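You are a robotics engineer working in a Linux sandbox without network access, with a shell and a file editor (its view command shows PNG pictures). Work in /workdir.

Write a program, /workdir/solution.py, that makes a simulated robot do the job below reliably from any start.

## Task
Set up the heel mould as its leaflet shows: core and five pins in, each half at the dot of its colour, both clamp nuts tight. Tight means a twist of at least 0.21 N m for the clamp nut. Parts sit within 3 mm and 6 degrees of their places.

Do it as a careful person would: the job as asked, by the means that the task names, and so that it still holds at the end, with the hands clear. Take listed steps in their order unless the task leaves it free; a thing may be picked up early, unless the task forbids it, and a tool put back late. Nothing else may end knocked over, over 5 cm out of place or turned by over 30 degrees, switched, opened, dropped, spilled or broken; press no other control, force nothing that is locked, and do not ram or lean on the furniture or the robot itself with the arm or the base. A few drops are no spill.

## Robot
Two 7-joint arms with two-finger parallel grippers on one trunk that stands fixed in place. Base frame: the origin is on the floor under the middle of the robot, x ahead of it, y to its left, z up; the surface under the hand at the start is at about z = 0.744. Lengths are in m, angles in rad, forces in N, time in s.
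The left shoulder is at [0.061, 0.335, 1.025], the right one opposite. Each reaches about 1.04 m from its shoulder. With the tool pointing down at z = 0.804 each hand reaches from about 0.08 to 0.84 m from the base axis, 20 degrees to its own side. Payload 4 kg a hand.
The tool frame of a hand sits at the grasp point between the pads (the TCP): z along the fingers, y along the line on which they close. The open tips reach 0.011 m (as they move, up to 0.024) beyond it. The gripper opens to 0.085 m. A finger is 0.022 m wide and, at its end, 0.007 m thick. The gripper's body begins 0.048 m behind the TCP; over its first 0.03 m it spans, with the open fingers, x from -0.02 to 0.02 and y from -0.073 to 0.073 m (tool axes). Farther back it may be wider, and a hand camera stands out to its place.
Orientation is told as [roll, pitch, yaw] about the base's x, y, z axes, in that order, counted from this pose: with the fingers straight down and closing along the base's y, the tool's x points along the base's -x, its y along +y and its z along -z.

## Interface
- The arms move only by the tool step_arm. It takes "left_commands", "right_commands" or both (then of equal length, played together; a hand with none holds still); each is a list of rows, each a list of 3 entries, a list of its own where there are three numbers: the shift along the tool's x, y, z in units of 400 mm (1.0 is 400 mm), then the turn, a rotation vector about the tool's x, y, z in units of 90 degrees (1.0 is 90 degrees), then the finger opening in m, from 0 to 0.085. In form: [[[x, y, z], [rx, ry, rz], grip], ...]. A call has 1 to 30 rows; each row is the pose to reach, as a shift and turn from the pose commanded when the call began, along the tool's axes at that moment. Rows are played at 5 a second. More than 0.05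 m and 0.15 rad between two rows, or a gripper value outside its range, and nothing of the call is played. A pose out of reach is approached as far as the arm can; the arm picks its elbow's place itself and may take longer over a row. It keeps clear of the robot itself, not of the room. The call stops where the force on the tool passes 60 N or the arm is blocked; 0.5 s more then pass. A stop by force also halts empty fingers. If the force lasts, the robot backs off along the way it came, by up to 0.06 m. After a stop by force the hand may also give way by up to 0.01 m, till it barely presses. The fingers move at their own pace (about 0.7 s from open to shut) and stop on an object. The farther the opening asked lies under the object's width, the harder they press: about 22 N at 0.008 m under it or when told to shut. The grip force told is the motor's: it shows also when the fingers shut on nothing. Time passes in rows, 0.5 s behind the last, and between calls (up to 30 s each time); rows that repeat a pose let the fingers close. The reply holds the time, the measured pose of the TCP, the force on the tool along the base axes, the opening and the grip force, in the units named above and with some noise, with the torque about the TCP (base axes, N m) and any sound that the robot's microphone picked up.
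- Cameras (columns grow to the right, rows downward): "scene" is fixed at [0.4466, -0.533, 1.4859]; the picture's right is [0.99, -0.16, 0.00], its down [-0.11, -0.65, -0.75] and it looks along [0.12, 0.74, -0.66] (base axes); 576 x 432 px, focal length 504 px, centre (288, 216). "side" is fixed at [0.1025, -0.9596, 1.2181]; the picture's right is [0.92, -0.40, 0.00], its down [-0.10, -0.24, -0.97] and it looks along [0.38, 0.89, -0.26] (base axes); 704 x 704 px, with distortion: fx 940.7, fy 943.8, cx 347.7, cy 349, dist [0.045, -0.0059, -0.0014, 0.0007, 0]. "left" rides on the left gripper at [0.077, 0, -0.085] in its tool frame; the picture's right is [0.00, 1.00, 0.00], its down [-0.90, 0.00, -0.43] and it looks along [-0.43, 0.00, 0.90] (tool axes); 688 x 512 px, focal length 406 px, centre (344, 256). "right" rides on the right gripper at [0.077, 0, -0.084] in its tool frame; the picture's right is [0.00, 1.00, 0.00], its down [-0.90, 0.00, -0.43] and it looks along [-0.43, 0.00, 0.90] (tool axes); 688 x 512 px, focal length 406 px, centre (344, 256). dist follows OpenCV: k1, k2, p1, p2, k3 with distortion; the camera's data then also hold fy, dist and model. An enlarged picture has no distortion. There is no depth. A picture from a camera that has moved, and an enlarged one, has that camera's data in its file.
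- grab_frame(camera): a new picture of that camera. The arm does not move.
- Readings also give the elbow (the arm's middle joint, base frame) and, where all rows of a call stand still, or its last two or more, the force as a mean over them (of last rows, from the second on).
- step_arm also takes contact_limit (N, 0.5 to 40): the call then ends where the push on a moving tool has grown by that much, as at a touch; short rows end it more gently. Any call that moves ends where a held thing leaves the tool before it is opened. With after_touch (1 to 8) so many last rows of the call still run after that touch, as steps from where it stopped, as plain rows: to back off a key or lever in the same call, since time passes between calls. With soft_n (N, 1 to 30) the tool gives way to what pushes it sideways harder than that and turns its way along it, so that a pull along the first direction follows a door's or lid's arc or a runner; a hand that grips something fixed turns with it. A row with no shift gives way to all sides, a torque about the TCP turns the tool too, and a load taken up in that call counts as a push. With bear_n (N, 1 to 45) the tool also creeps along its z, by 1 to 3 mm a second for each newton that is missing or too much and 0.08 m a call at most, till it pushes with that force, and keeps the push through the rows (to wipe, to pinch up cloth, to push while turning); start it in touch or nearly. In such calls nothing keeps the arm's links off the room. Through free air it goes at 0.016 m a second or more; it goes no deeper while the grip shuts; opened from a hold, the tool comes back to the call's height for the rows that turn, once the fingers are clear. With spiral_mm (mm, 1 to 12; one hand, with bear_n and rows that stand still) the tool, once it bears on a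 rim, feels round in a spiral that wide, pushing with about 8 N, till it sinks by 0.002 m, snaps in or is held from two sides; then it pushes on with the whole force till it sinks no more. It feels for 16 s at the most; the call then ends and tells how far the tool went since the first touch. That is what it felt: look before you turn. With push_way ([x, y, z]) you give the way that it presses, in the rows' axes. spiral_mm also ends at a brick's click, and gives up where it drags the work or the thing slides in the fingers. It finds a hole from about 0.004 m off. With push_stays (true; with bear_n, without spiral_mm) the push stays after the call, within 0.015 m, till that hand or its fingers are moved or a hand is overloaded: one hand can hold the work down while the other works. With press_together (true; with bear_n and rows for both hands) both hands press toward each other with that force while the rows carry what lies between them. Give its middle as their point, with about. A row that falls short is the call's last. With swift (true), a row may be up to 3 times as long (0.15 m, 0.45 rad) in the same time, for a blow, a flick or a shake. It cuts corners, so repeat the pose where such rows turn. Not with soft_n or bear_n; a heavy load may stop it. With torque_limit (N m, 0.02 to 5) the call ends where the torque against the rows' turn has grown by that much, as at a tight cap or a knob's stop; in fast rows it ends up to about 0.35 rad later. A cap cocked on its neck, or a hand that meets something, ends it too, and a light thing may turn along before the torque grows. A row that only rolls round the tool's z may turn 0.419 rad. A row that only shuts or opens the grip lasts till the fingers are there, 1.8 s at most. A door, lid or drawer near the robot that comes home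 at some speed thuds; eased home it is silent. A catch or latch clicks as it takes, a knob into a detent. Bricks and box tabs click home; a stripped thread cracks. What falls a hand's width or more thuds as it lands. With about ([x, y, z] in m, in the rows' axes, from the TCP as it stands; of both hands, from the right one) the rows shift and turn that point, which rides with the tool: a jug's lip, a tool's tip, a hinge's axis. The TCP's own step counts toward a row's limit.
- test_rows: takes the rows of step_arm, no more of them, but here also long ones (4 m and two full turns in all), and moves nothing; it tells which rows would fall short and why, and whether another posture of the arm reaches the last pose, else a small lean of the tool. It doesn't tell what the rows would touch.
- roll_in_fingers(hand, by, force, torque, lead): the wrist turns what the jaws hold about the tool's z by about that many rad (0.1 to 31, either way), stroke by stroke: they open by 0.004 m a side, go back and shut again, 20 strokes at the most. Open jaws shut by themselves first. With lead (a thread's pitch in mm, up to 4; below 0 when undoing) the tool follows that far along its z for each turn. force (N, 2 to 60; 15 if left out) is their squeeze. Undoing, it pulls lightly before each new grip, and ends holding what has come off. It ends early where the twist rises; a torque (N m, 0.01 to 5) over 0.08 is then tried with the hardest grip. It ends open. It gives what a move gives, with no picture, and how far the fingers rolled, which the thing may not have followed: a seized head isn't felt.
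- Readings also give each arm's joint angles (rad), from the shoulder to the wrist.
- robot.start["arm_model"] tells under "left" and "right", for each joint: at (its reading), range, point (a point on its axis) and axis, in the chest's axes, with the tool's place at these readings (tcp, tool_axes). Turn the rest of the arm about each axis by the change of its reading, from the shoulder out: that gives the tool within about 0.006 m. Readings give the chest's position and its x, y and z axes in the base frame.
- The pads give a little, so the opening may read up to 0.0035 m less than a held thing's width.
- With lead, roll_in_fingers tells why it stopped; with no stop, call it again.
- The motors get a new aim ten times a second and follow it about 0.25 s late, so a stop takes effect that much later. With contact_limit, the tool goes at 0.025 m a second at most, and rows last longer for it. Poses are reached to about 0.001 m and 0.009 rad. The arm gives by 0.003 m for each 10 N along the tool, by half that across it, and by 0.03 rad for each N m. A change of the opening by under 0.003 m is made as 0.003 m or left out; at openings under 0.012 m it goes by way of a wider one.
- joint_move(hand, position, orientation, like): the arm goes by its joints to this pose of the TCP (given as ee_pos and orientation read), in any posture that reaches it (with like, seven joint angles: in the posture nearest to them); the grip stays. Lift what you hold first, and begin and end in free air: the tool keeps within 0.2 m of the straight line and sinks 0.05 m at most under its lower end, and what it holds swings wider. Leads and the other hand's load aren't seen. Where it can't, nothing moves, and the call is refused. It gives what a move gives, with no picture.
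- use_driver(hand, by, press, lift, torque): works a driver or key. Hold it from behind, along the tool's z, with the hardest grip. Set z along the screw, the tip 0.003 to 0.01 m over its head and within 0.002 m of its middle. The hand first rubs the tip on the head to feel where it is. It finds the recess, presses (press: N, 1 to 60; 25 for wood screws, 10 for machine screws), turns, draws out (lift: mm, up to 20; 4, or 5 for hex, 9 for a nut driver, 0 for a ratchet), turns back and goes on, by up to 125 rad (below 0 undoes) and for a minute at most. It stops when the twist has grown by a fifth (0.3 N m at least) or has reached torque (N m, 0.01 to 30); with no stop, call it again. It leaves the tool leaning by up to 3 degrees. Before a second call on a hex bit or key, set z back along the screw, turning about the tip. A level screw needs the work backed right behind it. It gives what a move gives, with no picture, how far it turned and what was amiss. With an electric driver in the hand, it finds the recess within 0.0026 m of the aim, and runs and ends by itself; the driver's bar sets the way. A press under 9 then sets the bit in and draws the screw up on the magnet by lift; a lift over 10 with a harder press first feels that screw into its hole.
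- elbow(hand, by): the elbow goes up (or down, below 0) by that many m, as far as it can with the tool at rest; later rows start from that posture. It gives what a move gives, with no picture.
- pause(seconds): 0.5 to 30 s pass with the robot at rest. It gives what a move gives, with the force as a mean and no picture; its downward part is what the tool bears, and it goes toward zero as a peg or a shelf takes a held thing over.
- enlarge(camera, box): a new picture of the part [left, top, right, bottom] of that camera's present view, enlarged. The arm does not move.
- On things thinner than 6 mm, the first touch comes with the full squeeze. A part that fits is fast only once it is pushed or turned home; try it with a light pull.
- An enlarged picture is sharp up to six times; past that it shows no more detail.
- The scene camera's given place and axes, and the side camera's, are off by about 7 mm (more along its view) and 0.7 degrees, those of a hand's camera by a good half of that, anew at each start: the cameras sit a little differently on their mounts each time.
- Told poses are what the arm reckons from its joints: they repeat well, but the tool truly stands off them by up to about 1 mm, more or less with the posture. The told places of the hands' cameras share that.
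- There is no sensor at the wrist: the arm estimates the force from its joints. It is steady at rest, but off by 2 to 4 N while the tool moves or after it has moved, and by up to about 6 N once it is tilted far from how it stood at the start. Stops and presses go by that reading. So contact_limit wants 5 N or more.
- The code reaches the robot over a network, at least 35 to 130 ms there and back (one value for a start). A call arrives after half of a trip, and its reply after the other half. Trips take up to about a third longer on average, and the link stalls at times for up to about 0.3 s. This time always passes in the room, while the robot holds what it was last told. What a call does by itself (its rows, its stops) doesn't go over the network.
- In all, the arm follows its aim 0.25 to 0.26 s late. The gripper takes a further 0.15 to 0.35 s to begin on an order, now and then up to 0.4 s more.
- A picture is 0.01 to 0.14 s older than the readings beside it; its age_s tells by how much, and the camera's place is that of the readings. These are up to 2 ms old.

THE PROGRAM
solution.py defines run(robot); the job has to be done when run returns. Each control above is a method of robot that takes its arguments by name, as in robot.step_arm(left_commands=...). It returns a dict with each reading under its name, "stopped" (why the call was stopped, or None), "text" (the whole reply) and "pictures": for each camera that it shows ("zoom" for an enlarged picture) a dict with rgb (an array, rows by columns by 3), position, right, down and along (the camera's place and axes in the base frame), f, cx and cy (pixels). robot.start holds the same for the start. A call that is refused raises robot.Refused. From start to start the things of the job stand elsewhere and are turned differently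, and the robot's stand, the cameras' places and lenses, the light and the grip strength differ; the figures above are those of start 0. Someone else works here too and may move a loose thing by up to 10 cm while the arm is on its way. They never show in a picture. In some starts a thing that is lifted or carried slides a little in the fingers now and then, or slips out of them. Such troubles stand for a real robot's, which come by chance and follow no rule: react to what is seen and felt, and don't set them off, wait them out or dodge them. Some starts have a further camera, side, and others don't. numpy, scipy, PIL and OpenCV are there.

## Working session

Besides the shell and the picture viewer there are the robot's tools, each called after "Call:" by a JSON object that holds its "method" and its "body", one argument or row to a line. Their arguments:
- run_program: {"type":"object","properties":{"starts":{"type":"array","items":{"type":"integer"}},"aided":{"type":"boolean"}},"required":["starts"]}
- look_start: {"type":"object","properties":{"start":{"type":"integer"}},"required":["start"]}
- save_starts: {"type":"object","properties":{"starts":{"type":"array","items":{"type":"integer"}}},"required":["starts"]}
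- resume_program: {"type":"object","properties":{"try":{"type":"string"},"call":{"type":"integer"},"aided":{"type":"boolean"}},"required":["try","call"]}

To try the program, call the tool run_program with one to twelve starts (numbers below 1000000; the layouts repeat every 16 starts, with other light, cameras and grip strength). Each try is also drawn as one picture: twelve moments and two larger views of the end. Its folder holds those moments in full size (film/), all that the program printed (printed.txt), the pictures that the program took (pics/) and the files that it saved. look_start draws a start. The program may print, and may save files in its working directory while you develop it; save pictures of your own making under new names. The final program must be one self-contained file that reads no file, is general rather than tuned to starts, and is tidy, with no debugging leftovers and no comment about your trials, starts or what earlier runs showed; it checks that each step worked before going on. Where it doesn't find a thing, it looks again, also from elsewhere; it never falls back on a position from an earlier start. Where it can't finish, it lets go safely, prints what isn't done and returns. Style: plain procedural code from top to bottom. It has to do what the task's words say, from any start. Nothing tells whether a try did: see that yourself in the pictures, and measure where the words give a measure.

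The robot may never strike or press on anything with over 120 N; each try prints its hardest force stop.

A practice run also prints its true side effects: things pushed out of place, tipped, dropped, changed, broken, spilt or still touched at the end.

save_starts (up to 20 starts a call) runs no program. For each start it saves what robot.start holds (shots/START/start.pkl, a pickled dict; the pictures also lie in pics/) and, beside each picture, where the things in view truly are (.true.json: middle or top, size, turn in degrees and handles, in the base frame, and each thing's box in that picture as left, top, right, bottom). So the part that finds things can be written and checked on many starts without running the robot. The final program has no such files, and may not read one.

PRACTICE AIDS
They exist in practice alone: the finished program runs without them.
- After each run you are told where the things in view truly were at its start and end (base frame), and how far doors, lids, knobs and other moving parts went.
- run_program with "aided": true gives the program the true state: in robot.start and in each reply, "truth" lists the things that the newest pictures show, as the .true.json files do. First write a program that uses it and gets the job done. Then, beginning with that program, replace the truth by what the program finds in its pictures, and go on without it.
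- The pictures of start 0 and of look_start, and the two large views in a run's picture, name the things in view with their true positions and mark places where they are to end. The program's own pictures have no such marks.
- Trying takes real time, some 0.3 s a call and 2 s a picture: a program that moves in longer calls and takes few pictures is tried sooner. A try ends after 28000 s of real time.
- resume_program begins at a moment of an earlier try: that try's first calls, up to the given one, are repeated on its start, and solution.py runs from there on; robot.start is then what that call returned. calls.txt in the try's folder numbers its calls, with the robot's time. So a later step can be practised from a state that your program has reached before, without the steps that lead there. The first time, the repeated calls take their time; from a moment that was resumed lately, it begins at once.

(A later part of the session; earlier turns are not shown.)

```bash
cd /workdir && ls && wc -l src/* && cat build.py && cat src/a_shapes.py
```

```text
build.py
pics
runs
shots
solution.py
src
start0
tmp
   393 src/a_shapes.py
   310 src/b_vision.py
   294 src/c_motion.py
   509 src/d_sight.py
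    28 src/drops.py
   222 src/e_plan.py
   283 src/f_handle.py
   113 src/g_job.py
    35 src/hooks.py
     7 src/lab.py
    68 src/z_debug.py
  2262 total
import sys,glob
s=''.join(open(f).read() for f in sorted(glob.glob('/workdir/src/[a-g]_*.py')))
if 'final' not in sys.argv:
    h=open('/workdir/src/hooks.py').read()
    if 'drop' in sys.argv: h+=f'DROPS={sys.argv[2:] or [""]}\n'+open('/workdir/src/drops.py').read()
    if 'lab' in sys.argv: h+=open('/workdir/src/lab.py').read()
    s+='\nHOOKS='+repr(h)+open('/workdir/src/z_debug.py').read()
open('/workdir/solution.py','w').write(s); compile(s,'solution.py','exec'); print(len(s.split('\n')),'lines')
"""Set up the heel mould: core, five pins, chase frame, two halves, top plate, bush, two nuts.

Things are found by fitting their edges to pictures from the hand cameras. Poses are 4 x 4
matrices in the robot's base frame, in metres; drawings of the parts are in millimetres.
"""
import re
from itertools import product
from types import SimpleNamespace as Record

import cv2
import numpy as np
from scipy.interpolate import interp1d
from scipy.optimize import least_squares
from scipy.spatial import ConvexHull, cKDTree
from scipy.spatial.transform import Rotation

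MM = 0.001
DEG = np.pi / 180
HANDS = ("left", "right")
UP = np.array([0.0, 0.0, 1.0])


# ---------------------------------------------------------------- poses

def pose_of(shift=(0, 0, 0), turn=(0, 0, 0)):
    pose = np.eye(4)
    pose[:3, :3] = cv2.Rodrigues(np.array(turn, float))[0]
    pose[:3, 3] = shift
    return pose


def yawed(angle):
    return pose_of(turn=(0, 0, angle))


def shifted(pose, shift):
    return pose_of(shift) @ pose


def raised(pose, height):
    return shifted(pose, height * UP)


def backed(tool, distance):
    """A tool pose drawn back upwards, along the faces of the pads."""
    return shifted(tool, distance * unit(UP - tool[2, 1] * tool[:3, 1]))


def turned(pose, point, angle):
    """A pose turned about the vertical through a point."""
    return pose_of(point, angle * UP) @ shifted(pose, -point)


def pointing(place, way):
    """A pose at a place, with its z along a unit vector."""
    return pose_of(place) @ yawed(np.arctan2(way[1], way[0])) @ pose_of(turn=(0, np.arccos(way[2]), 0))


def inverse(pose):
    return np.linalg.inv(pose)


def apply(pose, points):
    return points @ pose[:3, :3].T + pose[:3, 3]


def turn_between(a, b):
    """Rotation vector, in the axes of pose a, that turns a into b."""
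    return Rotation.from_matrix(a[:3, :3].T @ b[:3, :3]).as_rotvec()


def length(vectors):
    return np.linalg.norm(vectors, axis=-1)


def unit(vectors):
    return vectors / (length(vectors)[..., None] + 1e-12)


DOWN = pose_of(turn=(0, np.pi, 0))
BELOW = pose_of()
SIDEWAYS = pose_of(turn=(np.pi / 2, 0, 0))
ACROSS = yawed(np.pi / 2)


# ---------------------------------------------------------------- the gripper's shape

def solid_of(corners):
    planes = np.unique(ConvexHull(corners).equations.round(6), axis=0)
    return Record(corners=corners, planes=planes)


def tip_reach(opening):
    """How far the fingertips stand beyond the TCP; they swing on links 57 mm long."""
    return np.sqrt(0.057 ** 2 - (opening / 2 - 0.006) ** 2) - 0.033


def gripper_boxes(opening):
    """(low, high) corners in the tool frame: six boxes of the fingers, then the hand."""
    gap, tip = opening / 2 / MM, tip_reach(opening) / MM
    finger = [((-11, gap, tip - 38), (11, gap + 7, tip)),
              ((-8, gap + 7, tip - 38), (8, gap + 14, tip - 6)),
              ((-17, max(gap - 12, min(gap, 6)), -50), (17, min(gap + 42, 76), tip - 38))]
    other = [((x0, -y1, z0), (x1, -y0, z1)) for (x0, y0, z0), (x1, y1, z1) in finger]
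    hand = [((-20, -74, -100), (20, 74, -48)), ((-40, -40, -300), (40, 40, -98)),
            ((35, -15, -125), (92, 15, -83)), ((35, -15, -125), (100, 15, -98)),
            ((-56, -15, -123), (-30, 15, -83)), ((30, -49, -175), (83, 49, -138))]
    return MM * np.array(finger + other + hand)


def fingers_shape(opening):
    """What the fingers hide in a picture: pad, back and links, as outlines from the fingertip's inner edge."""
    inner = max(-12, min(0, 6 - opening / 2 / MM))
    pieces = [(11.8, [(-0.5, 0.8), (7.8, 0.8), (7.8, -38), (-0.5, -38)]),
              (8.5, [(7, -5), (10, -5), (15, -11), (15, -38), (7, -38)]),
              (18, [(inner, -37), (24, -37), (40, -62), (inner, -62)])]
    solids = [solid_of(MM * np.array([(x, side * y, z) for x in (-width, width) for y, z in outline])
                       + (0, side * opening / 2, tip_reach(opening))) for width, outline in pieces for side in (-1, 1)]
    return Record(solids=solids, middle=np.zeros(3), radius=0.1)


def box_corners(boxes):
    picks = np.array([(i, j, k) for i in (0, 1) for j in (0, 1) for k in (0, 1)])
    return boxes[:, picks, (0, 1, 2)]


def gaps(points, tool, boxes):
    """The least distance of the points from each box of the tool, below 0 if one is inside."""
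    local = (points - tool[:3, 3]) @ tool[:3, :3]
    result = np.full(len(boxes), 0.02)
    local = local[((local > boxes[:, 0].min(0) - 0.02) & (local < boxes[:, 1].max(0) + 0.02)).all(axis=1)]
    for i, (low, high) in enumerate(boxes):
        level = local[(local[:, 2] > low[2] - 0.02) & (local[:, 2] < high[2] + 0.02)]
        if len(level):
            result[i] = min(0.02, np.maximum(low - level, level - high).max(axis=1).min())
    return result


def lowest(tool, boxes):
    return apply(tool, box_corners(boxes))[..., 2].min()


# ---------------------------------------------------------------- drawings of the parts
# The mould's frame: origin on top of the base plate, x towards the pocket's round end,
# y towards the blue dot. Every other part has its origin on its underside.

PLATE_HEIGHT = 22.2 * MM
PIN_HOLES = [(-20.3, 17.6), (-20.3, -17.6), (22.0, 0.0), (11.5, 16.3), (11.5, -16.3)]
STUDS = [(65.0, 0.0), (-65.0, 0.0)]
RACK_HOLES = [(32.0 * i, 0.0) for i in range(-2, 3)]


def circle(radius, x=0.0, y=0.0, corners=24):
    angles = np.arange(corners) * 2 * np.pi / corners
    return np.c_[x + radius * np.cos(angles), y + radius * np.sin(angles)]


def mirrored(half):
    return np.array(list(half) + [(x, -y) for x, y in half[::-1] if y], float)


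def slab(x, y, cut_x=0.0, cut_y=0.0):
    corners = [(x, y - cut_y), (x - cut_x, y), (cut_x - x, y), (-x, y - cut_y)]
    return mirrored(list(dict.fromkeys(corners)))


def line(outline, z, pitch=4.0):
    """Points along a closed outline, each with its direction."""
    rows = []
    for a, b in zip(outline, np.roll(outline, -1, axis=0)):
        count = max(1, int(length(b - a) / pitch))
        rows += [[*(a + (b - a) * (i + 0.5) / count), z, *unit(b - a), 0] for i in range(count)]
    return np.array(rows)


def rim(radius, z, x=0.0, y=0.0):
    return line(circle(radius * 1.008, x, y), z)[::1 if radius > 8 else 2]


def skin_of(outline, low, high):
    """Points on the faces of a convex prism, each with its outward normal."""
    pitch = min(3.0, np.ptp(outline, axis=0).min() / 3)
    border = line(outline, 0, 3.0)
    outward = np.c_[border[:, 4], -border[:, 3], border[:, 5]]
    outward *= np.sign(((border[:, :2] - outline.mean(0)) * outward[:, :2]).sum(1))[:, None]
    rows = [np.c_[border[:, :3] + z * UP, outward]
            for z in np.linspace(low, high, int((high - low) / 5) + 2)]
    xs, ys = (np.arange(a + pitch / 2, b, pitch) for a, b in zip(outline.min(0), outline.max(0)))
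    contour = outline.astype(np.float32)
    inner = [(x, y) for x in xs for y in ys if cv2.pointPolygonTest(contour, (x, y), True) > 0.5]
    rows += [np.array([(x, y, z, 0, 0, way) for x, y in inner]) for z, way in ((low, -1), (high, 1))]
    return np.vstack(rows)


def holds_at(x, y, level, width, leans=(0, 6, 12, 20, 30), side=DOWN, flips=(0, 180), aside=None):
    """Grips from one side of the part, leaning either way and with the hand flipped about its own axis.

    The fingertips' leading corner comes down to the level, so far aside of (x, y).
    """
    holds = []
    for flip, lean in product(flips, sorted({way * lean for lean in leans for way in (-1, 1)})):
        corner = -np.copysign(MM, lean)
        offset = aside or np.interp(abs(lean), (0, 10, 20, 30, 45, 60, 90), (11, 8, 5, 4, 4, -1, -7))
        tool = (pose_of(MM * np.array([x, y, level])) @ side @ pose_of((corner * offset, 0, 0), (0, lean * DEG, 0))
                @ pose_of((-corner * 11, 0, -tip_reach(width * MM))) @ yawed(flip * DEG))
        holds.append(Record(tool=tool, width=width * MM, spot=(x * MM, y * MM)))
    return holds


def shape_of(colour, prisms, lines, anchor, posts=(), dots=(), underside=(), turns=1, reversible=False,
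             tilts=((0, 0),), tumbles=(), holds=()):
    """A part's model.

    prisms: convex (outline, low, high). lines: its edges. posts: upright cylinders or corners
    (x, y, radius, low, high). anchor: (point, colour, radius) of a patch that is easy to spot.
    dots: (point, colour). underside: the edges to go by when it is upside down. turns: its
    symmetry about z, 0 if round. reversible: the same upside down. tilts: turns about x and y at
    which it may be laid out. tumbles: those at which it may also rest after a fall, the handiest
    first. holds: the ways to grip it.
    """
    prisms = [(np.array(outline, float), low, high) for outline, low, high in prisms]
    solids = [solid_of(MM * np.array([(x, y, z) for x, y in outline for z in (low, high)]))
              for outline, low, high in prisms]
    corners = np.vstack([solid.corners for solid in solids])
    middle = (corners.min(0) + corners.max(0)) / 2
    skin = np.vstack([skin_of(*prism) for prism in prisms])
    edges, underside = (np.vstack(rows) * (MM, MM, MM, 1, 1, 1) for rows in (lines, underside or lines))
    return Record(colour=colour, solids=solids, corners=corners, middle=middle,
                  radius=length(corners - middle).max(), skin=MM * skin[:, :3], normals=skin[:, 3:],
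                  edges=edges, underside=underside, posts=MM * np.array(posts),
                  anchor=(MM * np.array(anchor[0]), anchor[1], MM * anchor[2]),
                  dots=[(MM * np.array(point), shade) for point, shade in dots],
                  turns=turns, reversible=reversible, tilts=tilts, tumbles=tumbles,
                  holds=[hold for hold in holds
                         if gaps(MM * skin[:, :3], hold.tool, gripper_boxes(hold.width + 5 * MM)).min() > 0])


def base_shape():
    outline = slab(105, 75, 8, 8)
    bolts = [(circle(6, x, y, 6), 0, 4) for x in (-92, 92) for y in (-61, 61)]
    studs = [(circle(radius, x, y, 12), low, high) for x, y in STUDS
             for radius, low, high in ((5.6, 0, 24), (4.1, 24, 54))]
    return shape_of(
        "grey", [(slab(106, 76, 8, 8), -22, -1), (outline, -1, 0)] + bolts + studs,
        [line(outline, 0, 8), rim(4, 0, 0, 64), rim(4, 0, 0, -64)]
        + [rim(3.4, 0, x, y) for x, y in PIN_HOLES] + [rim(2.9, 54, x, y) for x, y in STUDS],
        ((0, -64, 0), "red", 4), dots=[((0, -64, 0), "red"), ((0, 64, 0), "blue")])


def core_shape():
    outline = mirrored([(-21.3, 11.85), (-1.0, 12.7), (5.35, 11.65), (9.75, 8.7), (12.35, 4.6), (13.35, 0)])
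    face = mirrored([(-19.25, 10.75), (-1.3, 11.5), (4.35, 10.65), (8.5, 8.2), (11.2, 4.4), (12.1, 0)])
    return shape_of(
        "brass", [(outline, 1.75, 24.25), (face, 0, 26)],
        [line(face, 26, 2), line(outline, 24.25, 2), line(outline, 1.75, 2)],
        ((-3.5, 0, 15), "brass", 15), posts=[(-21.3, y, 0, 2, 24) for y in (-11.85, 11.85)] + [(1.0, 0, 11.9, 2, 24)],
        reversible=True, tumbles=[(90, 0), (0, -90)],
        holds=holds_at(-3, 0, 14, 25.4) + holds_at(-3, 0, 6, 25.4, (45, 90))
        + holds_at(-4, 0, 8, 34.7, (0, 12, 30, 45, 90), ACROSS @ DOWN)
        + holds_at(-4, -5, 13, 26, (0, 20, 90), SIDEWAYS))


def pin_shape():
    """A pin that lies is gripped no deeper than it is thick: across its middle or an end, or from end to end."""
    holds = holds_at(0, 0, 21, 4, flips=[0])
    for lean in (45, 60):
        down, aside = 22 * np.sin(lean * DEG), 22 * np.cos(lean * DEG) - 1.4
        holds += holds_at(0, 0, 26 - down, 4, [lean], flips=[0], aside=aside)
    for aside in (0, -8, 8, -15, 15):
        holds += holds_at(aside, -1.4, 15, 30, [0], SIDEWAYS)
        holds += holds_at(0, -1.4, 15 + aside, 4, (0, 14, 28) if abs(aside) < 10 else [0], SIDEWAYS @ ACROSS)
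    for aside in (4, -1):
        holds += holds_at(0, -1.4, 15, 30, (7, 14), SIDEWAYS, aside=aside)
    return shape_of(
        "grey", [(circle(2, corners=12), 0.7, 29.3), (circle(1.3, corners=12), 0, 30)],
        [rim(1.3, 0), line(circle(2), 0.7), rim(2, 29.3), rim(1.3, 30)],
        ((0, 0, 15), "grey", 8), posts=[(0, 0, 2, 1, 29)], turns=0, tilts=[(0, 90)], holds=holds)


def frame_shape():
    outline = slab(82.1, 51.8, 30.1, 21.8)
    end = mirrored([(82.1, 30), (52, 51.8), (43.6, 51.8)])
    bar = np.array([(-43.6, 40.6), (43.6, 40.6), (43.6, 51.8), (-43.6, 51.8)])
    return shape_of(
        "blue", [(piece * side, 0, 13) for piece in (end, bar) for side in (-1, 1)],
        [line(outline, 13, 5), line(outline, 0, 8), line(slab(43.6, 40.6), 0, 6)]
        + [rim(5.9, 13, x, y) for x, y in STUDS],
        ((0, 0, 10), "blue", 90), turns=2,
        holds=holds_at(0, 46.2, 2, 11.2, leans=(0, 6, 12, 20)))


def half_shape(colour, side):
    arc = [(4.5 + 25.4 * np.sin(a), 25.4 * np.cos(a)) for a in np.linspace(0, np.pi / 2, 7)]
    cavity = [(-30.2, 23.6)] + arc
    outline = [(-30.2, 0)] + cavity + [(42.8, 0), (42.8, 39.7), (-42.8, 39.7), (-42.8, 0)]
    pieces = [[a, b, (b[0], 39.7), (a[0], 39.7)] for a, b in zip(cavity[:4], cavity[1:5])]
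    pieces += [[a, b, (42.8, b[1]), (42.8, a[1])] for a, b in zip(cavity[4:], cavity[5:])]
    pieces += [[cavity[4], (42.8, cavity[4][1]), (42.8, 39.7), (cavity[4][0], 39.7)],
               [(-42.8, 0), (-30.2, 0), (-30.2, 39.7), (-42.8, 39.7)]]
    outline = np.array(outline) * (1, side)
    dot, back, leg = (0, 32.6 * side, 26), (-4.4, 32.3 * side), (-36.5, 10 * side)
    holds = (holds_at(*back, 15.5, 15) + holds_at(-36.5, 7 * side, 8, 12.6, side=ACROSS @ DOWN)
             + holds_at(*back, 4, 15, [45]) + holds_at(*back, 22, 15, (0, 45), BELOW)
             + holds_at(*leg, 4, 12.6, [45], ACROSS @ DOWN) + holds_at(*leg, 22, 12.6, [45], ACROSS @ BELOW))
    for x, y, lean, way in ((0, 20, 0, 1), (0, 20, 45, 1), (-32, 20, 90, 1), (32, 20, 90, 1), (0, 36, 0, -1)):
        holds += holds_at(x, y * side, 13, 26, [lean], yawed(np.arccos(way * side)) @ SIDEWAYS)
    return shape_of(
        "grey", [(np.array(piece) * (1, side), 0, 26) for piece in pieces],
        [line(outline, 26, 3), line(outline, 0, 9), rim(4, 26, *dot[:2])],
        (dot, colour, 4), dots=[(dot, colour)], underside=[line(outline, 0, 3), line(outline, 26, 9)],
        posts=[(x, y, 0, 2, 26) for x, y in outline if abs(y) in (0, 39.7)],
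        tumbles=[(-90 * side, 0), (0, 90), (0, -90), (0, 180), (90 * side, 0)],
        holds=holds)


def top_shape():
    outline = slab(82.1, 29.1, 10.1, 10.1)
    return shape_of(
        "grey", [(outline, 0, 14)],
        [line(outline, 14), line(outline, 0, 12), rim(7.4, 14)] + [rim(5.75, 14, x, y) for x, y in STUDS],
        ((0, 0, 14), "grey", 52), turns=2, holds=holds_at(0, 0, 2.5, 58.2, leans=(0, 6, 12, 20)))


def bush_shape():
    return shape_of(
        "brass", [(circle(4.2), 0, 0.9), (circle(6), 0.9, 13.5), (circle(13), 13.5, 24.7), (circle(12.1), 24.7, 25.6)],
        [rim(4.2, 0), rim(6, 13.5), rim(13, 13.5), rim(13, 24.7), rim(12.1, 25.6), rim(5.6, 25.6)],
        ((0, 0, 16), "brass", 13), posts=[(0, 0, 6, 1.2, 13.5), (0, 0, 13, 13.5, 24.7)],
        turns=0, tilts=((0, 0), (0, 61), (0, 90), (0, 180)),
        holds=holds_at(0, 0, 15, 26, (0, 10, 20, 30, 45, 60, 90), flips=[0])
        + holds_at(0, 0, 24, 26, (0, 20, 45), BELOW, flips=[0]))


def nut_shape():
    angles = np.arange(56) * 2 * np.pi / 56
    outline = circle(1, corners=56) * (14.02 + 1.05 * np.cos(7 * angles))[:, None]
    return shape_of(
        "red", [(circle(8.8, corners=12), 0, 6), (circle(14.6), 6, 18)],
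        [line(outline, 18), line(outline, 6)[::2], rim(4.32, 18), rim(8.8, 0), rim(4.5, 0)],
        ((0, 0, 13), "red", 14), turns=7,
        posts=[(0, 0, 8.8, 0, 6)] + [(x, y, 3.4, 6, 18) for x, y in circle(11.7, corners=7)],
        tumbles=[*circle(90, corners=35)[:5], *circle(45, corners=21)[:3], (0, 180)],
        holds=holds_at(0, 0, 6, 29.4, (0, 6, 12, 20, 30, 90)) + holds_at(0, 0, 6, 29.4, [90], ACROSS @ DOWN)
        + holds_at(0, 0, 3, 29.4, [45], ACROSS @ DOWN) + holds_at(0, 0, 17, 29.4, (0, 45), ACROSS @ BELOW))


def rack_shape():
    return shape_of(
        "wood", [(slab(80, 15), 0, 16)],
        [line(slab(80, 15), 16), line(slab(80, 15), 0, 8)] + [rim(3.25, 16, x, y) for x, y in RACK_HOLES],
        ((0, 0, 12), "wood", 55), turns=2)


def stand_shape():
    return shape_of(
        "wood", [(slab(20, 20), 0, 20)], [line(slab(20, 20), 20), line(slab(20, 20), 0, 8), rim(7, 20)],
        ((0, 0, 12), "wood", 22), turns=4)


SHAPES = {"base plate": base_shape(), "pin rack": rack_shape(), "chase frame": frame_shape(),
          "red half": half_shape("red", -1), "blue half": half_shape("blue", 1),
          "top plate": top_shape(), "bush stand": stand_shape(), "clamp nut": nut_shape(),
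          "sprue bush": bush_shape(), "core": core_shape(), "pin": pin_shape()}


def tumbled(shape):
    """The model of a part that may have fallen: it can rest in more ways, and its dot may be out of sight."""
    anchor = (shape.skin.mean(0), shape.colour, 0.65 * shape.radius) if shape.dots else shape.anchor
    return Record(**{**vars(shape), "tilts": [*shape.tilts, *shape.tumbles], "anchor": anchor})


def resting(shape, tilt, yaw):
    """Pose of a part that rests on the plane z = 0 with its middle over the origin."""
    pose = yawed(yaw) @ pose_of(turn=np.r_[tilt, 0] * DEG)
    return shifted(pose, -np.r_[apply(pose, shape.middle)[:2], apply(pose, shape.corners)[:, 2].min()])


def top_of(shape, pose):
    return apply(pose, shape.corners)[:, 2].max()


def yaws_of(shape, tilt, step):
    """Angles about the vertical, a step apart, at which a part that rests at this tilt looks different."""
    turns = shape.turns if length(tilt) % 180 == 0 else 1
    return np.arange(0, 2 * np.pi / turns, step) if turns else [0]


def twins(shape, pose):
    """The poses in which a part looks and fits the same."""
    count = shape.turns or 24
    flip = pose_of(2 * shape.middle * UP, (np.pi, 0, 0))
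    sides = [pose, pose @ flip] if shape.reversible else [pose]
    return [side @ yawed(2 * np.pi * i / count) for side in sides for i in range(count)]
```

```bash
cd /workdir && cat src/b_vision.py
```

```text
# ---------------------------------------------------------------- pictures

DIRECTIONS = 12
SURE, GOOD, LIKELY = 0.78, 0.68, 0.55
BENCH_CHROMA = np.float32([-0.155, -0.12])


def told_pose(picture):
    axes = np.stack([picture["right"], picture["down"], picture["along"]], axis=1)
    return pose_of(picture["position"], Rotation.from_matrix(axes).as_rotvec())


def chroma_of(image):
    """Red and blue, each as the logarithm of its ratio to green."""
    levels = np.log(image + 6.0)
    return levels[..., ::2] - levels[..., 1:2]


def view_of(picture, arm, opening):
    """A hand camera's picture, with its corrected pose and the fingers that stand in it."""
    told = told_pose(picture)
    return Record(image=cv2.GaussianBlur(picture["rgb"].astype(np.float32), (0, 0), 0.8),
                  told=told, pose=told @ arm.correction, tool=told @ inverse(arm.mount),
                  f=picture["f"], centre=np.array([picture["cx"], picture["cy"]]) - 0.5,
                  size=np.array(picture["rgb"].shape[1::-1]), fingers=fingers_shape(opening),
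                  bench_chroma=arm.bench_chroma, masks={}, responses={})


def project(view, points):
    local = (points - view.pose[:3, 3]) @ view.pose[:3, :3]
    return local[..., :2] / np.maximum(local[..., 2:], 0.01) * view.f + view.centre


def unproject(view, pixel, height):
    ray = view.pose[:3, :3] @ np.r_[(pixel - view.centre) / view.f, 1]
    return view.pose[:3, 3] + ray * (height - view.pose[2, 3]) / min(ray[2], -0.05)


def pixel_size(view, point):
    return max((point - view.pose[:3, 3]) @ view.pose[:3, 2], 0.03) / view.f


def in_picture(view, pixels):
    return ((pixels > 3) & (pixels < view.size - 4)).all(axis=-1)


def sample(image, pixels):
    columns = np.clip(np.rint(pixels[..., 0]), 0, image.shape[1] - 1).astype(int)
    rows = np.clip(np.rint(pixels[..., 1]), 0, image.shape[0] - 1).astype(int)
    return image[rows, columns]


def mask_of(view, colour):
    """Pixels of a colour, judged against the bench's green to take out the colour cast, which glare lacks."""
    if not view.masks:
        glare = np.clip((view.image[..., 1:2] - 220) / 30, 0, 1)
        red, blue = np.moveaxis(chroma_of(view.image) - (1 - glare) * view.bench_chroma - glare * BENCH_CHROMA, 2, 0)
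        purple, warm = red + blue, red - blue
        view.masks.update(
            bench=(purple < 0.15) & (warm > -0.14) & (warm < 0.18),
            grey=(purple > 0.15) & (warm > -0.12) & (warm < 0.22),
            red=(red > 0.38) & (purple > 0.42), blue=(warm < -0.12) & (blue > 0.17),
            brass=(warm > 0.2) & (purple < 0.12) | (glare[..., 0] > 0.6) & (red < 0.38),
            wood=(red > 0.27) & (blue < -0.02) & (purple > 0.06) & (purple < 0.42))
    return view.masks[colour]


def silhouette(view, bodies):
    """Pixels covered by any of the (shape, pose) bodies."""
    mask = np.zeros(view.image.shape[:2], np.uint8)
    for shape, pose in bodies:
        for solid in shape.solids:
            pixels = np.clip(project(view, apply(pose, solid.corners)), -5000, 5000)
            cv2.fillConvexPoly(mask, cv2.convexHull(np.rint(pixels).astype(np.int32)), 1)
    return mask > 0


def disc(radius):
    return cv2.getStructuringElement(cv2.MORPH_ELLIPSE, (2 * int(radius) + 1,) * 2)


def grown(mask, radius):
    return cv2.dilate(mask.astype(np.uint8), disc(radius)) > 0


def hidden(eye, points, bodies):
    """Which points have one of the (shape, pose) bodies between them and the eye."""
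    result = np.zeros(len(points), bool)
    sight = unit(points - eye)
    for shape, pose in bodies:
        towards = apply(pose, shape.middle) - eye
        near = np.flatnonzero(towards @ towards - (sight @ towards) ** 2 < shape.radius ** 2)
        if not len(near):
            continue
        starts = (points[near] - pose[:3, 3]) @ pose[:3, :3]
        rays = (eye - points[near]) @ pose[:3, :3]
        for solid in shape.solids:
            outside = starts @ solid.planes[:, :3].T + solid.planes[:, 3] + 0.2 * MM
            rates = rays @ solid.planes[:, :3].T + 1e-12
            crossing = -outside / rates
            enters = np.where(rates < 0, crossing, 0).max(axis=1)
            leaves = np.where(rates > 0, crossing, 1).min(axis=1)
            result[near] |= enters < leaves
    return result


def in_sight(view, points, bodies):
    return (in_picture(view, project(view, points))
            & ~hidden(view.pose[:3, 3], points, [(view.fingers, view.tool), *bodies]))


def visible_edges(view, shape, pose, others):
    """The edge points in sight, their pixels and picture normals, and the share that is in sight."""
    eye = (view.pose[:3, 3] - pose[:3, 3]) @ pose[:3, :3]
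    rows = [shape.edges if pose[2, 2] > -0.5 else shape.underside]
    for x, y, radius, low, high in shape.posts:
        span = max(np.hypot(eye[0] - x, eye[1] - y), radius, 1e-6)
        bearing, aside = np.arctan2(eye[1] - y, eye[0] - x), np.arccos(radius / span)
        rows += [[(x + radius * np.cos(angle), y + radius * np.sin(angle), z, 0, 0, 1)
                  for z in np.arange(low + 0.5 * MM, high, 1.5 * MM if radius else 4 * MM)]
                 for angle in (bearing - aside, bearing + aside)]
    edges = np.vstack(rows)
    edges = edges[~hidden(eye, edges[:, :3], [(shape, np.eye(4))])]
    points = apply(pose, edges[:, :3])
    seen = in_sight(view, points, others)
    points, tangents = points[seen], edges[seen, 3:] @ pose[:3, :3].T
    pixels = project(view, points)
    along = unit(project(view, points + 0.1 * MM * tangents) - pixels)
    return points, pixels, along[:, ::-1] * (-1, 1), seen.sum() / max(len(seen), 1)


def edge_offsets(view, pixels, normals, span):
    """Distance along each normal to the likeliest edge within span pixels, and its strength."""
    steps = np.arange(-np.ceil(2 * span) - 2, np.ceil(2 * span) + 3) / 2
    profile = 0
    for aside in (-1.5, 0, 1.5):
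        start = pixels + aside * normals[:, ::-1] * (1, -1)
        spots = (start[:, None] + steps[:, None] * normals[:, None]).astype(np.float32)
        profile = profile + cv2.remap(view.image, spots, None, cv2.INTER_LINEAR,
                                      borderMode=cv2.BORDER_REPLICATE) / 3
    slope = length(profile[:, 2:] - profile[:, :-2])
    before, here, after, steps = slope[:, :-2], slope[:, 1:-1], slope[:, 2:], steps[2:-2]
    merit = ((here >= before) & (here > after)) * np.sqrt(here) * np.exp(-(steps / span) ** 2)
    best = np.arange(len(pixels)), merit.argmax(axis=1)
    bend = np.minimum(before[best] - 2 * here[best] + after[best], -1e-6)
    fine = np.clip(0.25 * (before[best] - after[best]) / bend, -0.5, 0.5)
    return steps[best[1]] + fine, here[best] * (merit[best] > 0)


def fit(views, shape, pose, others, spread, span, axes=None):
    """Refine a pose on the pictures' edges, which are sought span metres around the model's.

    spread: how far the pose may shift along and turn about the axes (upright ones if not given).
    """
    axes = pose_of(apply(pose, shape.middle)) if axes is None else axes
    spread, start, change = np.array(spread), inverse(axes) @ pose, np.zeros(6)
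    for share in (1, 1, 0.7, 0.5, 0.35, 0.25, 0.2):
        rows, errors = [], []
        for view in views:
            points, pixels, normals, _ = visible_edges(view, shape, pose, others)
            if len(points) < 6:
                continue
            size = pixel_size(view, points.mean(0))
            within = max(share * span / size, 0.4 * MM / size, 1.5)
            offsets, strengths = edge_offsets(view, pixels, normals, within)
            depths = (points - view.pose[:3, 3]) @ view.pose[:3, 2]
            pull = np.c_[normals * view.f, -(normals * (pixels - view.centre)).sum(1)] / depths[:, None]
            pull = pull @ view.pose[:3, :3].T @ axes[:3, :3]
            row = np.c_[pull, np.cross(apply(inverse(axes), points), pull)] * spread
            rows.append(row[strengths > 4] / (0.4 * within))
            errors.append(offsets[strengths > 4] / (0.4 * within))
        if not rows:
            break
        rows, errors, step = np.vstack(rows), np.concatenate(errors), np.zeros(6)
        for _ in range(5):
            weighted = rows.T / (1 + (errors - rows @ step) ** 2) ** 2
            step = np.linalg.solve(weighted @ rows + np.eye(6), weighted @ errors - change)
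        change += step
        pose = axes @ pose_of(*(change * spread).reshape(2, 3)) @ start
    return pose


def grain_of(shape):
    """The detail at which a part is first searched."""
    return max(shape.radius / 40, 0.5 * MM)


def edge_response(view, scale):
    """How much each pixel of the shrunken picture looks like an edge, for each direction."""
    if scale not in view.responses:
        small = cv2.resize(view.image, None, fx=scale, fy=scale, interpolation=cv2.INTER_AREA)
        dx, dy = (cv2.Sobel(small, cv2.CV_32F, *order) / 8 for order in ((1, 0), (0, 1)))
        cos, sin = (dx * dx - dy * dy).sum(2), 2 * (dx * dy).sum(2)
        power = np.hypot(cos, sin) + 1e-6
        strength = np.sqrt(power) / (np.sqrt(power) + 8)
        view.responses[scale] = np.stack([
            cv2.GaussianBlur(strength * (0.5 + (cos * np.cos(a) + sin * np.sin(a)) / (2 * power)) ** 6, (0, 0), 0.7)
            for a in np.arange(DIRECTIONS, dtype=np.float32) * 2 * np.pi / DIRECTIONS])
    return view.responses[scale]


def slide(view, shape, pose, others, span):
    """Shift a pose level, by up to span, to where its edges match best. Gives (match, pose)."""
    _, pixels, normals, share = visible_edges(view, shape, pose, others)
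    if len(pixels) < 8:
        return 0.0, pose
    middle = apply(pose, shape.middle)
    size = pixel_size(view, middle)
    scale = min(1.0, 2 ** (round(2 * np.log2(size / grain_of(shape))) / 2))
    response = edge_response(view, scale)
    limit = int(np.ceil(span / size * scale))
    steps = np.arange(-limit, limit + 1)
    columns, rows = np.rint((pixels + 0.5) * scale - 0.5).astype(int).T
    ways = np.rint(np.arctan2(normals[:, 1], normals[:, 0]) / np.pi * DIRECTIONS).astype(int) % DIRECTIONS
    rows = np.clip(rows[:, None] + steps, 0, response.shape[1] - 1)
    columns = np.clip(columns[:, None] + steps, 0, response.shape[2] - 1)
    match = response[ways[:, None, None], rows[:, :, None], columns[:, None, :]].mean(axis=0)
    row, column = np.unravel_index(match.argmax(), match.shape)
    spot = unproject(view, project(view, middle) + steps[[column, row]] / scale, middle[2])
    return match.max() * share ** 0.3, shifted(pose, spot - middle)


def rating(view, shape, pose, others):
    """How well the picture's edges bear out the part at this pose (0 to 1), and the share in sight."""
    points, pixels, normals, share = visible_edges(view, shape, pose, others)
    if len(points) < 8:
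        return 0.0, 0.0
    slack = 0.6 + 0.25 * MM / pixel_size(view, points.mean(0))
    offsets, strengths = edge_offsets(view, pixels, normals, 2.5 * slack)
    return np.mean((abs(offsets) < slack) * np.clip(strengths / 4 - 0.5, 0, 1)), share


def colouring(view, shape, pose, others):
    """How well the colours fit (0 to 1): the part and its dots have theirs, and its surroundings another."""
    mask, score = mask_of(view, shape.colour), 1.0
    tops = apply(pose, shape.skin[shape.normals @ pose[2, :3] > 0.4])
    tops = tops[::len(tops) // 150 + 1]
    tops = tops[in_sight(view, tops, [(shape, pose), *others])]
    if len(tops):
        score *= min(1.0, sample(mask, project(view, tops)).mean() / 0.7)
    for point, colour in shape.dots if pose[2, 2] > 0.5 else ():
        spot = apply(pose, point[None])
        if in_sight(view, spot, others)[0] and not sample(mask_of(view, colour), project(view, spot))[0]:
            score *= 0.3
    margin = 1.5 + 1.5 * MM / pixel_size(view, apply(pose, shape.middle))
    inner = grown(silhouette(view, [(shape, pose)]), margin)
    around = grown(inner, margin) & ~inner & ~silhouette(view, others)
    return score * (1 - mask[around].mean() ** 2) if around.any() else score


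def level_spread(shape, height=0.1 * MM, tilt=1e-4):
    return [5 * MM, 5 * MM, height, tilt, tilt, 2 * MM / shape.radius]


def patches(view, colour, radius, height, others):
    """Points at that height where the picture has a patch of this colour and size; stripes come last."""
    mask = mask_of(view, colour) & ~grown(silhouette(view, [(view.fingers, view.tool), *others]), 2)
    pixels = radius / pixel_size(view, unproject(view, view.size / 2, height))
    scale = min(1.0, 5 / pixels)
    small = cv2.resize(mask.astype(np.float32), None, fx=scale, fy=scale, interpolation=cv2.INTER_AREA)
    near, far = (cv2.GaussianBlur(small, (0, 0), width * pixels * scale, borderType=cv2.BORDER_CONSTANT)
                 for width in (0.6, 1.2))
    contrast = near - far
    xx, xy, yy = (cv2.Sobel(near, cv2.CV_32F, 2 - order, order) for order in range(3))
    striped = np.minimum(np.hypot(xx - yy, 2 * xy) / (abs(xx + yy) + 1e-6), 1)
    rows, columns = np.nonzero((contrast == cv2.dilate(contrast, disc(3))) & (contrast > 0.04))
    order = np.argsort(-(contrast * (1 - far) * (1.3 - striped))[rows, columns])[:12]
    return [unproject(view, (np.array([columns[i], rows[i]]) + 0.5) / scale - 0.5, height) for i in order]


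def trial_poses(shape, tilt):
    return [resting(shape, tilt, yaw) for yaw in yaws_of(shape, tilt, np.clip(0.005 / shape.radius, 5 * DEG, 12 * DEG))]


def bodies_near(bodies, point, distance):
    return [(shape, pose) for shape, pose in bodies
            if length(apply(pose, shape.middle) - point) < shape.radius + distance]


def match(view, shape, spot, floor, others, doubt=0.3 * MM):
    """The best (score, pose) of a part that rests at height floor with its anchor near the spot."""
    anchor, _, radius = shape.anchor
    others = bodies_near(others, spot, shape.radius + 0.03)
    found = [(0.0, None)]
    for tilt in shape.tilts:
        guesses = []
        for pose in trial_poses(shape, tilt):
            pose = shifted(pose, np.r_[(spot - apply(pose, anchor))[:2], floor])
            guesses.append(slide(view, shape, pose, others, max(0.4 * radius + 3 * grain_of(shape), 0.01)))
        for likeness, pose in ranked(guesses)[:3]:
            if likeness > 0.15:
                pose = fit([view], shape, pose, others, level_spread(shape, doubt), 3 * grain_of(shape))
                score, share = rating(view, shape, pose, others)
                found.append((score * min(1, share / 0.8) * colouring(view, shape, pose, others), pose))
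        if ranked(found)[0][0] > SURE + 0.1:
            break
    return ranked(found)[0]


def ranked(entries):
    return sorted(entries, key=lambda entry: -entry[0])


def detect(view, shape, floor, others, doubt=0.3 * MM):
    """Places where the part may rest on a surface at height floor, as (score, pose), best first."""
    anchor, colour, radius = shape.anchor
    spots = patches(view, colour, radius, floor + apply(resting(shape, shape.tilts[0], 0), anchor)[2], others)
    return ranked(match(view, shape, spot, floor, others, doubt) for spot in spots)
```

```bash
cd /workdir && cat src/c_motion.py
```

```text
# ---------------------------------------------------------------- moving the arms

UPPER_ARM, FOREARM, WRIST_TO_TCP = 0.4208, 0.3143, 0.3095
LONGEST_SPAN = 0.727
FULL_OPENING = 0.085
CRUISE = 0.095
TOUCH = 10.0


class Trouble(Exception):
    """A step didn't work out; the text says how."""


def tool_in(readings, hand):
    turn = Rotation.from_euler("xyz", readings[hand + "_orientation"]).as_rotvec()
    return pose_of(readings[hand + "_ee_pos"], turn) @ DOWN


def arm_of(start, hand):
    picture, tool = start["pictures"][hand], tool_in(start, hand)
    joints = np.array(start["arm_model"][hand]["point"]) @ start["chest axes"] + start["chest position"]
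    chroma = chroma_of(picture["rgb"][:300].astype(np.float32)).reshape(-1, 2)
    return Record(hand=hand, side=np.sign(joints[0, 1]), shoulder=np.r_[joints[0, :2], joints[1, 2]],
                  tool=tool, aim=tool, elbow=np.array(start[hand + "_elbow"]), joints=start[hand + "_joint angles"],
                  opening=FULL_OPENING, width=start[hand + "_grip_width"],
                  load=None, grip=None, hold=None, gripped=0.0,
                  mount=inverse(tool) @ told_pose(picture), correction=np.eye(4), f=picture["f"],
                  size=np.array(picture["rgb"].shape[1::-1]),
                  bench_chroma=np.median(chroma, axis=0))


def between(a, b, share):
    pose = a @ pose_of(turn=share * turn_between(a, b))
    return shifted(pose, share * (b[:3, 3] - a[:3, 3]))


def close_to(a, b, distance, angle):
    return length(a[:3, 3] - b[:3, 3]) < distance and length(turn_between(a, b)) < angle


def take_readings(arm, reply, target=None):
    """Note a reply. Rows count from the commanded pose, so that is tracked too, as the arm's aim."""
    arm.tool = tool_in(reply, arm.hand)
    arm.elbow = np.array(reply[arm.hand + "_elbow"])
    arm.joints = reply[arm.hand + "_joint angles"]
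    arm.width = reply[arm.hand + "_grip_width"]
    reached = target is not None and not reply["stopped"] and close_to(arm.tool, target, 2.5 * MM, 0.02)
    arm.aim = between(target, arm.tool, 0.3) if reached else arm.tool
    return reply


def named(job, name):
    return [thing for thing in job.things if thing.name == name]


def middle_of(thing):
    return apply(thing.pose, thing.shape.middle)


def is_lying_pin(thing):
    return thing.name == "pin" and abs(thing.pose[2, 2]) < 0.5


def is_askew(thing):
    return abs(thing.pose[2, :3]).max() < 0.998


def forget(thing):
    if thing.pose is not None:
        thing.last_pose, thing.pose, thing.score = thing.pose, None, 0.0


def lose(thing, how):
    forget(thing)
    raise Trouble(f"the {thing.name} {how}")


def held_pose(arm):
    return arm.tool @ inverse(arm.hold)


def unload(arm):
    thing, arm.load = arm.load, None
    thing.pose = held_pose(arm)
    return thing


def follow(job, arm, poses, pace=0.045, **options):
    """Go through the poses in straight lines, pace metres a row. Gives why it stopped, or None."""
    while poses:
        steps = []
        for a, b in zip([arm.aim] + poses, poses):
            count = 1 + int(max(length(b[:3, 3] - a[:3, 3]) / pace, length(turn_between(a, b)) / 0.145))
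            steps += [between(a, b, (i + 1) / count) for i in range(count)]
        steps, poses = steps[:30], steps[30:]
        rows = [[((inverse(arm.aim) @ step)[:3, 3] / 0.4).tolist(),
                 (turn_between(arm.aim, step) / (90 * DEG)).tolist(), float(arm.opening)] for step in steps]
        reply = take_readings(arm, job.robot.step_arm(**{arm.hand + "_commands": rows}, **options), steps[-1])
        if arm.load is not None and ("left the tool" in reply["text"] or arm.width < arm.gripped / 3):
            lose(unload(arm), "slipped out of the fingers")
        if reply["stopped"]:
            return reply["stopped"]
    return None


def set_fingers(job, arm, opening):
    if opening != arm.opening:
        arm.opening = opening
        follow(job, arm, [arm.aim] * 2)


def posture(arm, tool, elbow=None):
    """The arm's figures for a tool pose, with the elbow at its highest unless it is given."""
    wrist = tool[:3, 3] - WRIST_TO_TCP * tool[:3, 2]
    span, way = length(wrist - arm.shoulder), unit(wrist - arm.shoulder)
    if elbow is None:
        along = (UPPER_ARM ** 2 - FOREARM ** 2 + span ** 2) / (2 * span)
        elbow = arm.shoulder + along * way + np.sqrt(max(UPPER_ARM ** 2 - along ** 2, 0)) * unit(UP - way * way[2])
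    forearm = unit(wrist - elbow)
    hinge = unit(np.cross(elbow - arm.shoulder, forearm))
    twist = np.arctan2(tool[:3, 2] @ hinge, tool[:3, 2] @ np.cross(hinge, forearm))
    x, y, z = forearm @ tool[:3, :3]
    return Record(span=span, way=way, elbow=elbow, twist=twist, bend=np.arccos(z), roll=np.arctan2(y, x))


def strain(arm, tool):
    """0 where the arm is at ease, 1 or so near a limit, infinite beyond one."""
    state = posture(arm, tool)
    slack = np.array([(LONGEST_SPAN - state.span) / 0.03, (state.span - 0.27) / 0.05,
                      (1.97 - state.bend) / 0.2, (state.bend - 0.3) / 0.25,
                      (100 * DEG - abs(state.twist)) / (25 * DEG), (162 * DEG - abs(state.roll)) / (25 * DEG)])
    return (np.maximum(1 - slack, 0) ** 2).sum() if slack.min() >= 0 else np.inf


def within_reach(arm, tool):
    state = posture(arm, tool)
    return shifted(tool, -max(state.span - LONGEST_SPAN, 0) * 1.1 * state.way * (1, 1, 0))


def swept_boxes(arm):
    """The boxes of the gripper and of what it carries."""
    boxes = gripper_boxes(arm.width)
    if arm.load is None:
        return boxes
    corners = apply(inverse(arm.hold), arm.load.shape.corners)
    return np.vstack([boxes, [[corners.min(0), corners.max(0)]]])


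def bodies(job, *left_out):
    """(shape, pose) of every thing whose place is known."""
    return [(thing.shape, thing.pose) for thing in job.things
            if thing.pose is not None and not any(thing is other for other in left_out)]


def obstacles(job, *left_out):
    return np.vstack([job.clutter] + [apply(pose, shape.skin[shape.normals @ pose[2, :3] > -0.5])
                                      for shape, pose in bodies(job, *left_out)])


def swing(arm, corners):
    """Poses through the corners, rolled so that the last joint doesn't run into its stop."""
    felt = posture(arm, arm.tool, arm.elbow).roll
    first = felt + (posture(arm, corners[0]).roll - felt + np.pi) % (2 * np.pi) - np.pi
    last = posture(arm, corners[-1]).roll
    marks = np.array([corner[:3, 2:].T for corner in corners])
    stages = np.cumsum(np.r_[0, (length(np.diff(marks, axis=0)) / (0.125, 0.042)).max(axis=1) + 0.01])
    count = 2 + int(np.hypot(stages[-1], (last - first) / 0.125))
    path = []
    for share in np.arange(1, count) / count:
        way, place = interp1d(stages, marks, axis=0)(share * stages[-1])
        pose = within_reach(arm, pointing(place, unit(way)))
        path.append(pose @ yawed(posture(arm, pose).roll - first - share * (last - first)))
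    return path


def eased(arm, tool):
    """The pose set upright far enough to bend the wrist well; stretched straight, its joints would spin."""
    lean = unit(np.cross(UP, -tool[2, :3])) * np.arccos(np.clip(-tool[2, 2], -1, 1))
    for share in np.linspace(0, 1, 6):
        pose = within_reach(arm, tool @ pose_of(turn=share * lean))
        state = posture(arm, pose)
        if state.bend * np.cos(state.twist) > 0.6:
            break
    return pose


def route(job, arm, target):
    """A way up, across and down that keeps the hand and its load clear of everything known."""
    boxes, points = swept_boxes(arm), obstacles(job, arm.load)
    points = points[points[:, 2] > job.floor + CRUISE - 0.03]

    def aloft(pose):
        return within_reach(arm, raised(pose, max(job.floor + CRUISE - lowest(pose, boxes), 0)))

    start, end = aloft(arm.aim), aloft(target)
    options = []
    for back in (0.0, 0.05, 0.1, 0.16, 0.24):
        detour = [shifted(between(start, end, share), (-back, 0, 0)) for share in (1 / 3, 2 / 3)]
        detour = [eased(arm, pose) for pose in [start, *detour, end]]
        path = [aloft(pose) for pose in swing(arm, [start, *detour, end])]
        options.append((min(gaps(points, pose, boxes).min() for pose in path) - 0.01 * back, path))
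        if options[-1][0] > 0.012:
            break
    return [start, *max(options, key=lambda option: option[0])[1], end, target]


def raise_elbow(job, arm):
    """The elbow swings aside as the wrist rolls. Bring it back up, soon if it swings out, where a wall may be."""
    _, inward, sag = (posture(arm, arm.tool).elbow - arm.elbow) * (1, -arm.side, 1)
    if sag > 0.08 or inward > 0.05:
        take_readings(arm, job.robot.elbow(hand=arm.hand, by=float(max(sag, 0.02))))


def stride(job, arm):
    """How many poses of a route to go before the elbow is checked again: few near the station's end."""
    margin = STATION_END if job.base.pose is None else STATION_END - outward(job, arm, arm.elbow)
    return int(np.clip((margin - 0.07) / 0.03, 2, 8))


def is_wound_up(arm):
    return max(abs(arm.joints[0]), abs(arm.joints[4])) > 115 * DEG


def unwind(job, arm):
    """Bring an arm whose shoulder or forearm is wound round towards its stop into the ordinary posture."""
    if is_wound_up(arm):
        high = raised(arm.aim, max(job.floor + 0.25 - arm.aim[2, 3], 0))
        follow(job, arm, [high])
        tool = eased(arm, high)
        like = [0.0, 0.4, 0.0, 1.5, 0.0, 1.3, float(np.clip(arm.joints[6], -2.5, 2.5))]
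        turn = Rotation.from_matrix((tool @ DOWN)[:3, :3]).as_euler("xyz")
        take_readings(arm, job.robot.joint_move(hand=arm.hand, position=tool[:3, 3].tolist(),
                                                orientation=turn.tolist(), like=like))


def approach(job, arm, target):
    """Move through free air to a pose, or as near to it as the arm can get."""
    for _ in range(3):
        if close_to(arm.tool, target, 3 * MM, 0.02):
            return
        unwind(job, arm)
        poses = route(job, arm, target)
        while poses and not is_wound_up(arm):
            raise_elbow(job, arm)
            count = stride(job, arm)
            if follow(job, arm, poses[:count]):
                raise Trouble(f"the {arm.hand} hand was stopped on its way")
            poses = poses[count:]


def travel(job, arm, target):
    approach(job, arm, target)
    if not close_to(arm.tool, target, 6 * MM, 0.04):
        raise Trouble(f"the {arm.hand} hand didn't get where it was sent")


def gazing(arm, point, distance, bearing, slant, row=0.0):
    """Tool pose whose camera sees a point from that bearing, slant radians off the vertical.

    row: the angle by which the point lies from the middle of the picture towards the fingers.
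    """
    camera = pose_of(point) @ yawed(bearing) @ pose_of(turn=(0, slant, 0)) @ pose_of(distance * UP)
    camera = camera @ DOWN @ yawed(-90 * DEG) @ pose_of(turn=(row, 0, 0))
    return camera @ inverse(arm.mount)


def outward(job, arm, points):
    """How far points lie from the mould along the bench, towards the arm's own side."""
    along = job.base.pose[:3, np.argmax(abs(job.base.pose[1, :2]))]
    return (points - job.base.pose[:3, 3]) @ along * np.sign(along[1]) * arm.side


def stand_by(job, arm, clear_of=None):
    """Wait on the arm's own side with the camera on the mould, or farther out, clear of a point."""
    post = gazing(arm, job.base.pose[:3, 3], 0.48, arm.side * 112 * DEG, 53 * DEG, 8 * DEG)
    if clear_of is not None and outward(job, arm, clear_of) > 0.07:
        post = shifted(post, (0, 0.07 * arm.side, 0))
    approach(job, arm, post)
    set_fingers(job, arm, FULL_OPENING)


def stand_back(job):
    """Take both hands away from the work to where they see it, the lower one first."""
    for arm in sorted(job.arms, key=lambda arm: arm.tool[2, 3]):
        stand_by(job, arm)


def make_way(job, arm, point=None):
    """Send the other arm aside, so that this one can work at the point or at the mould."""
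    for other in job.arms:
        if other is not arm:
            stand_by(job, other, point)
```

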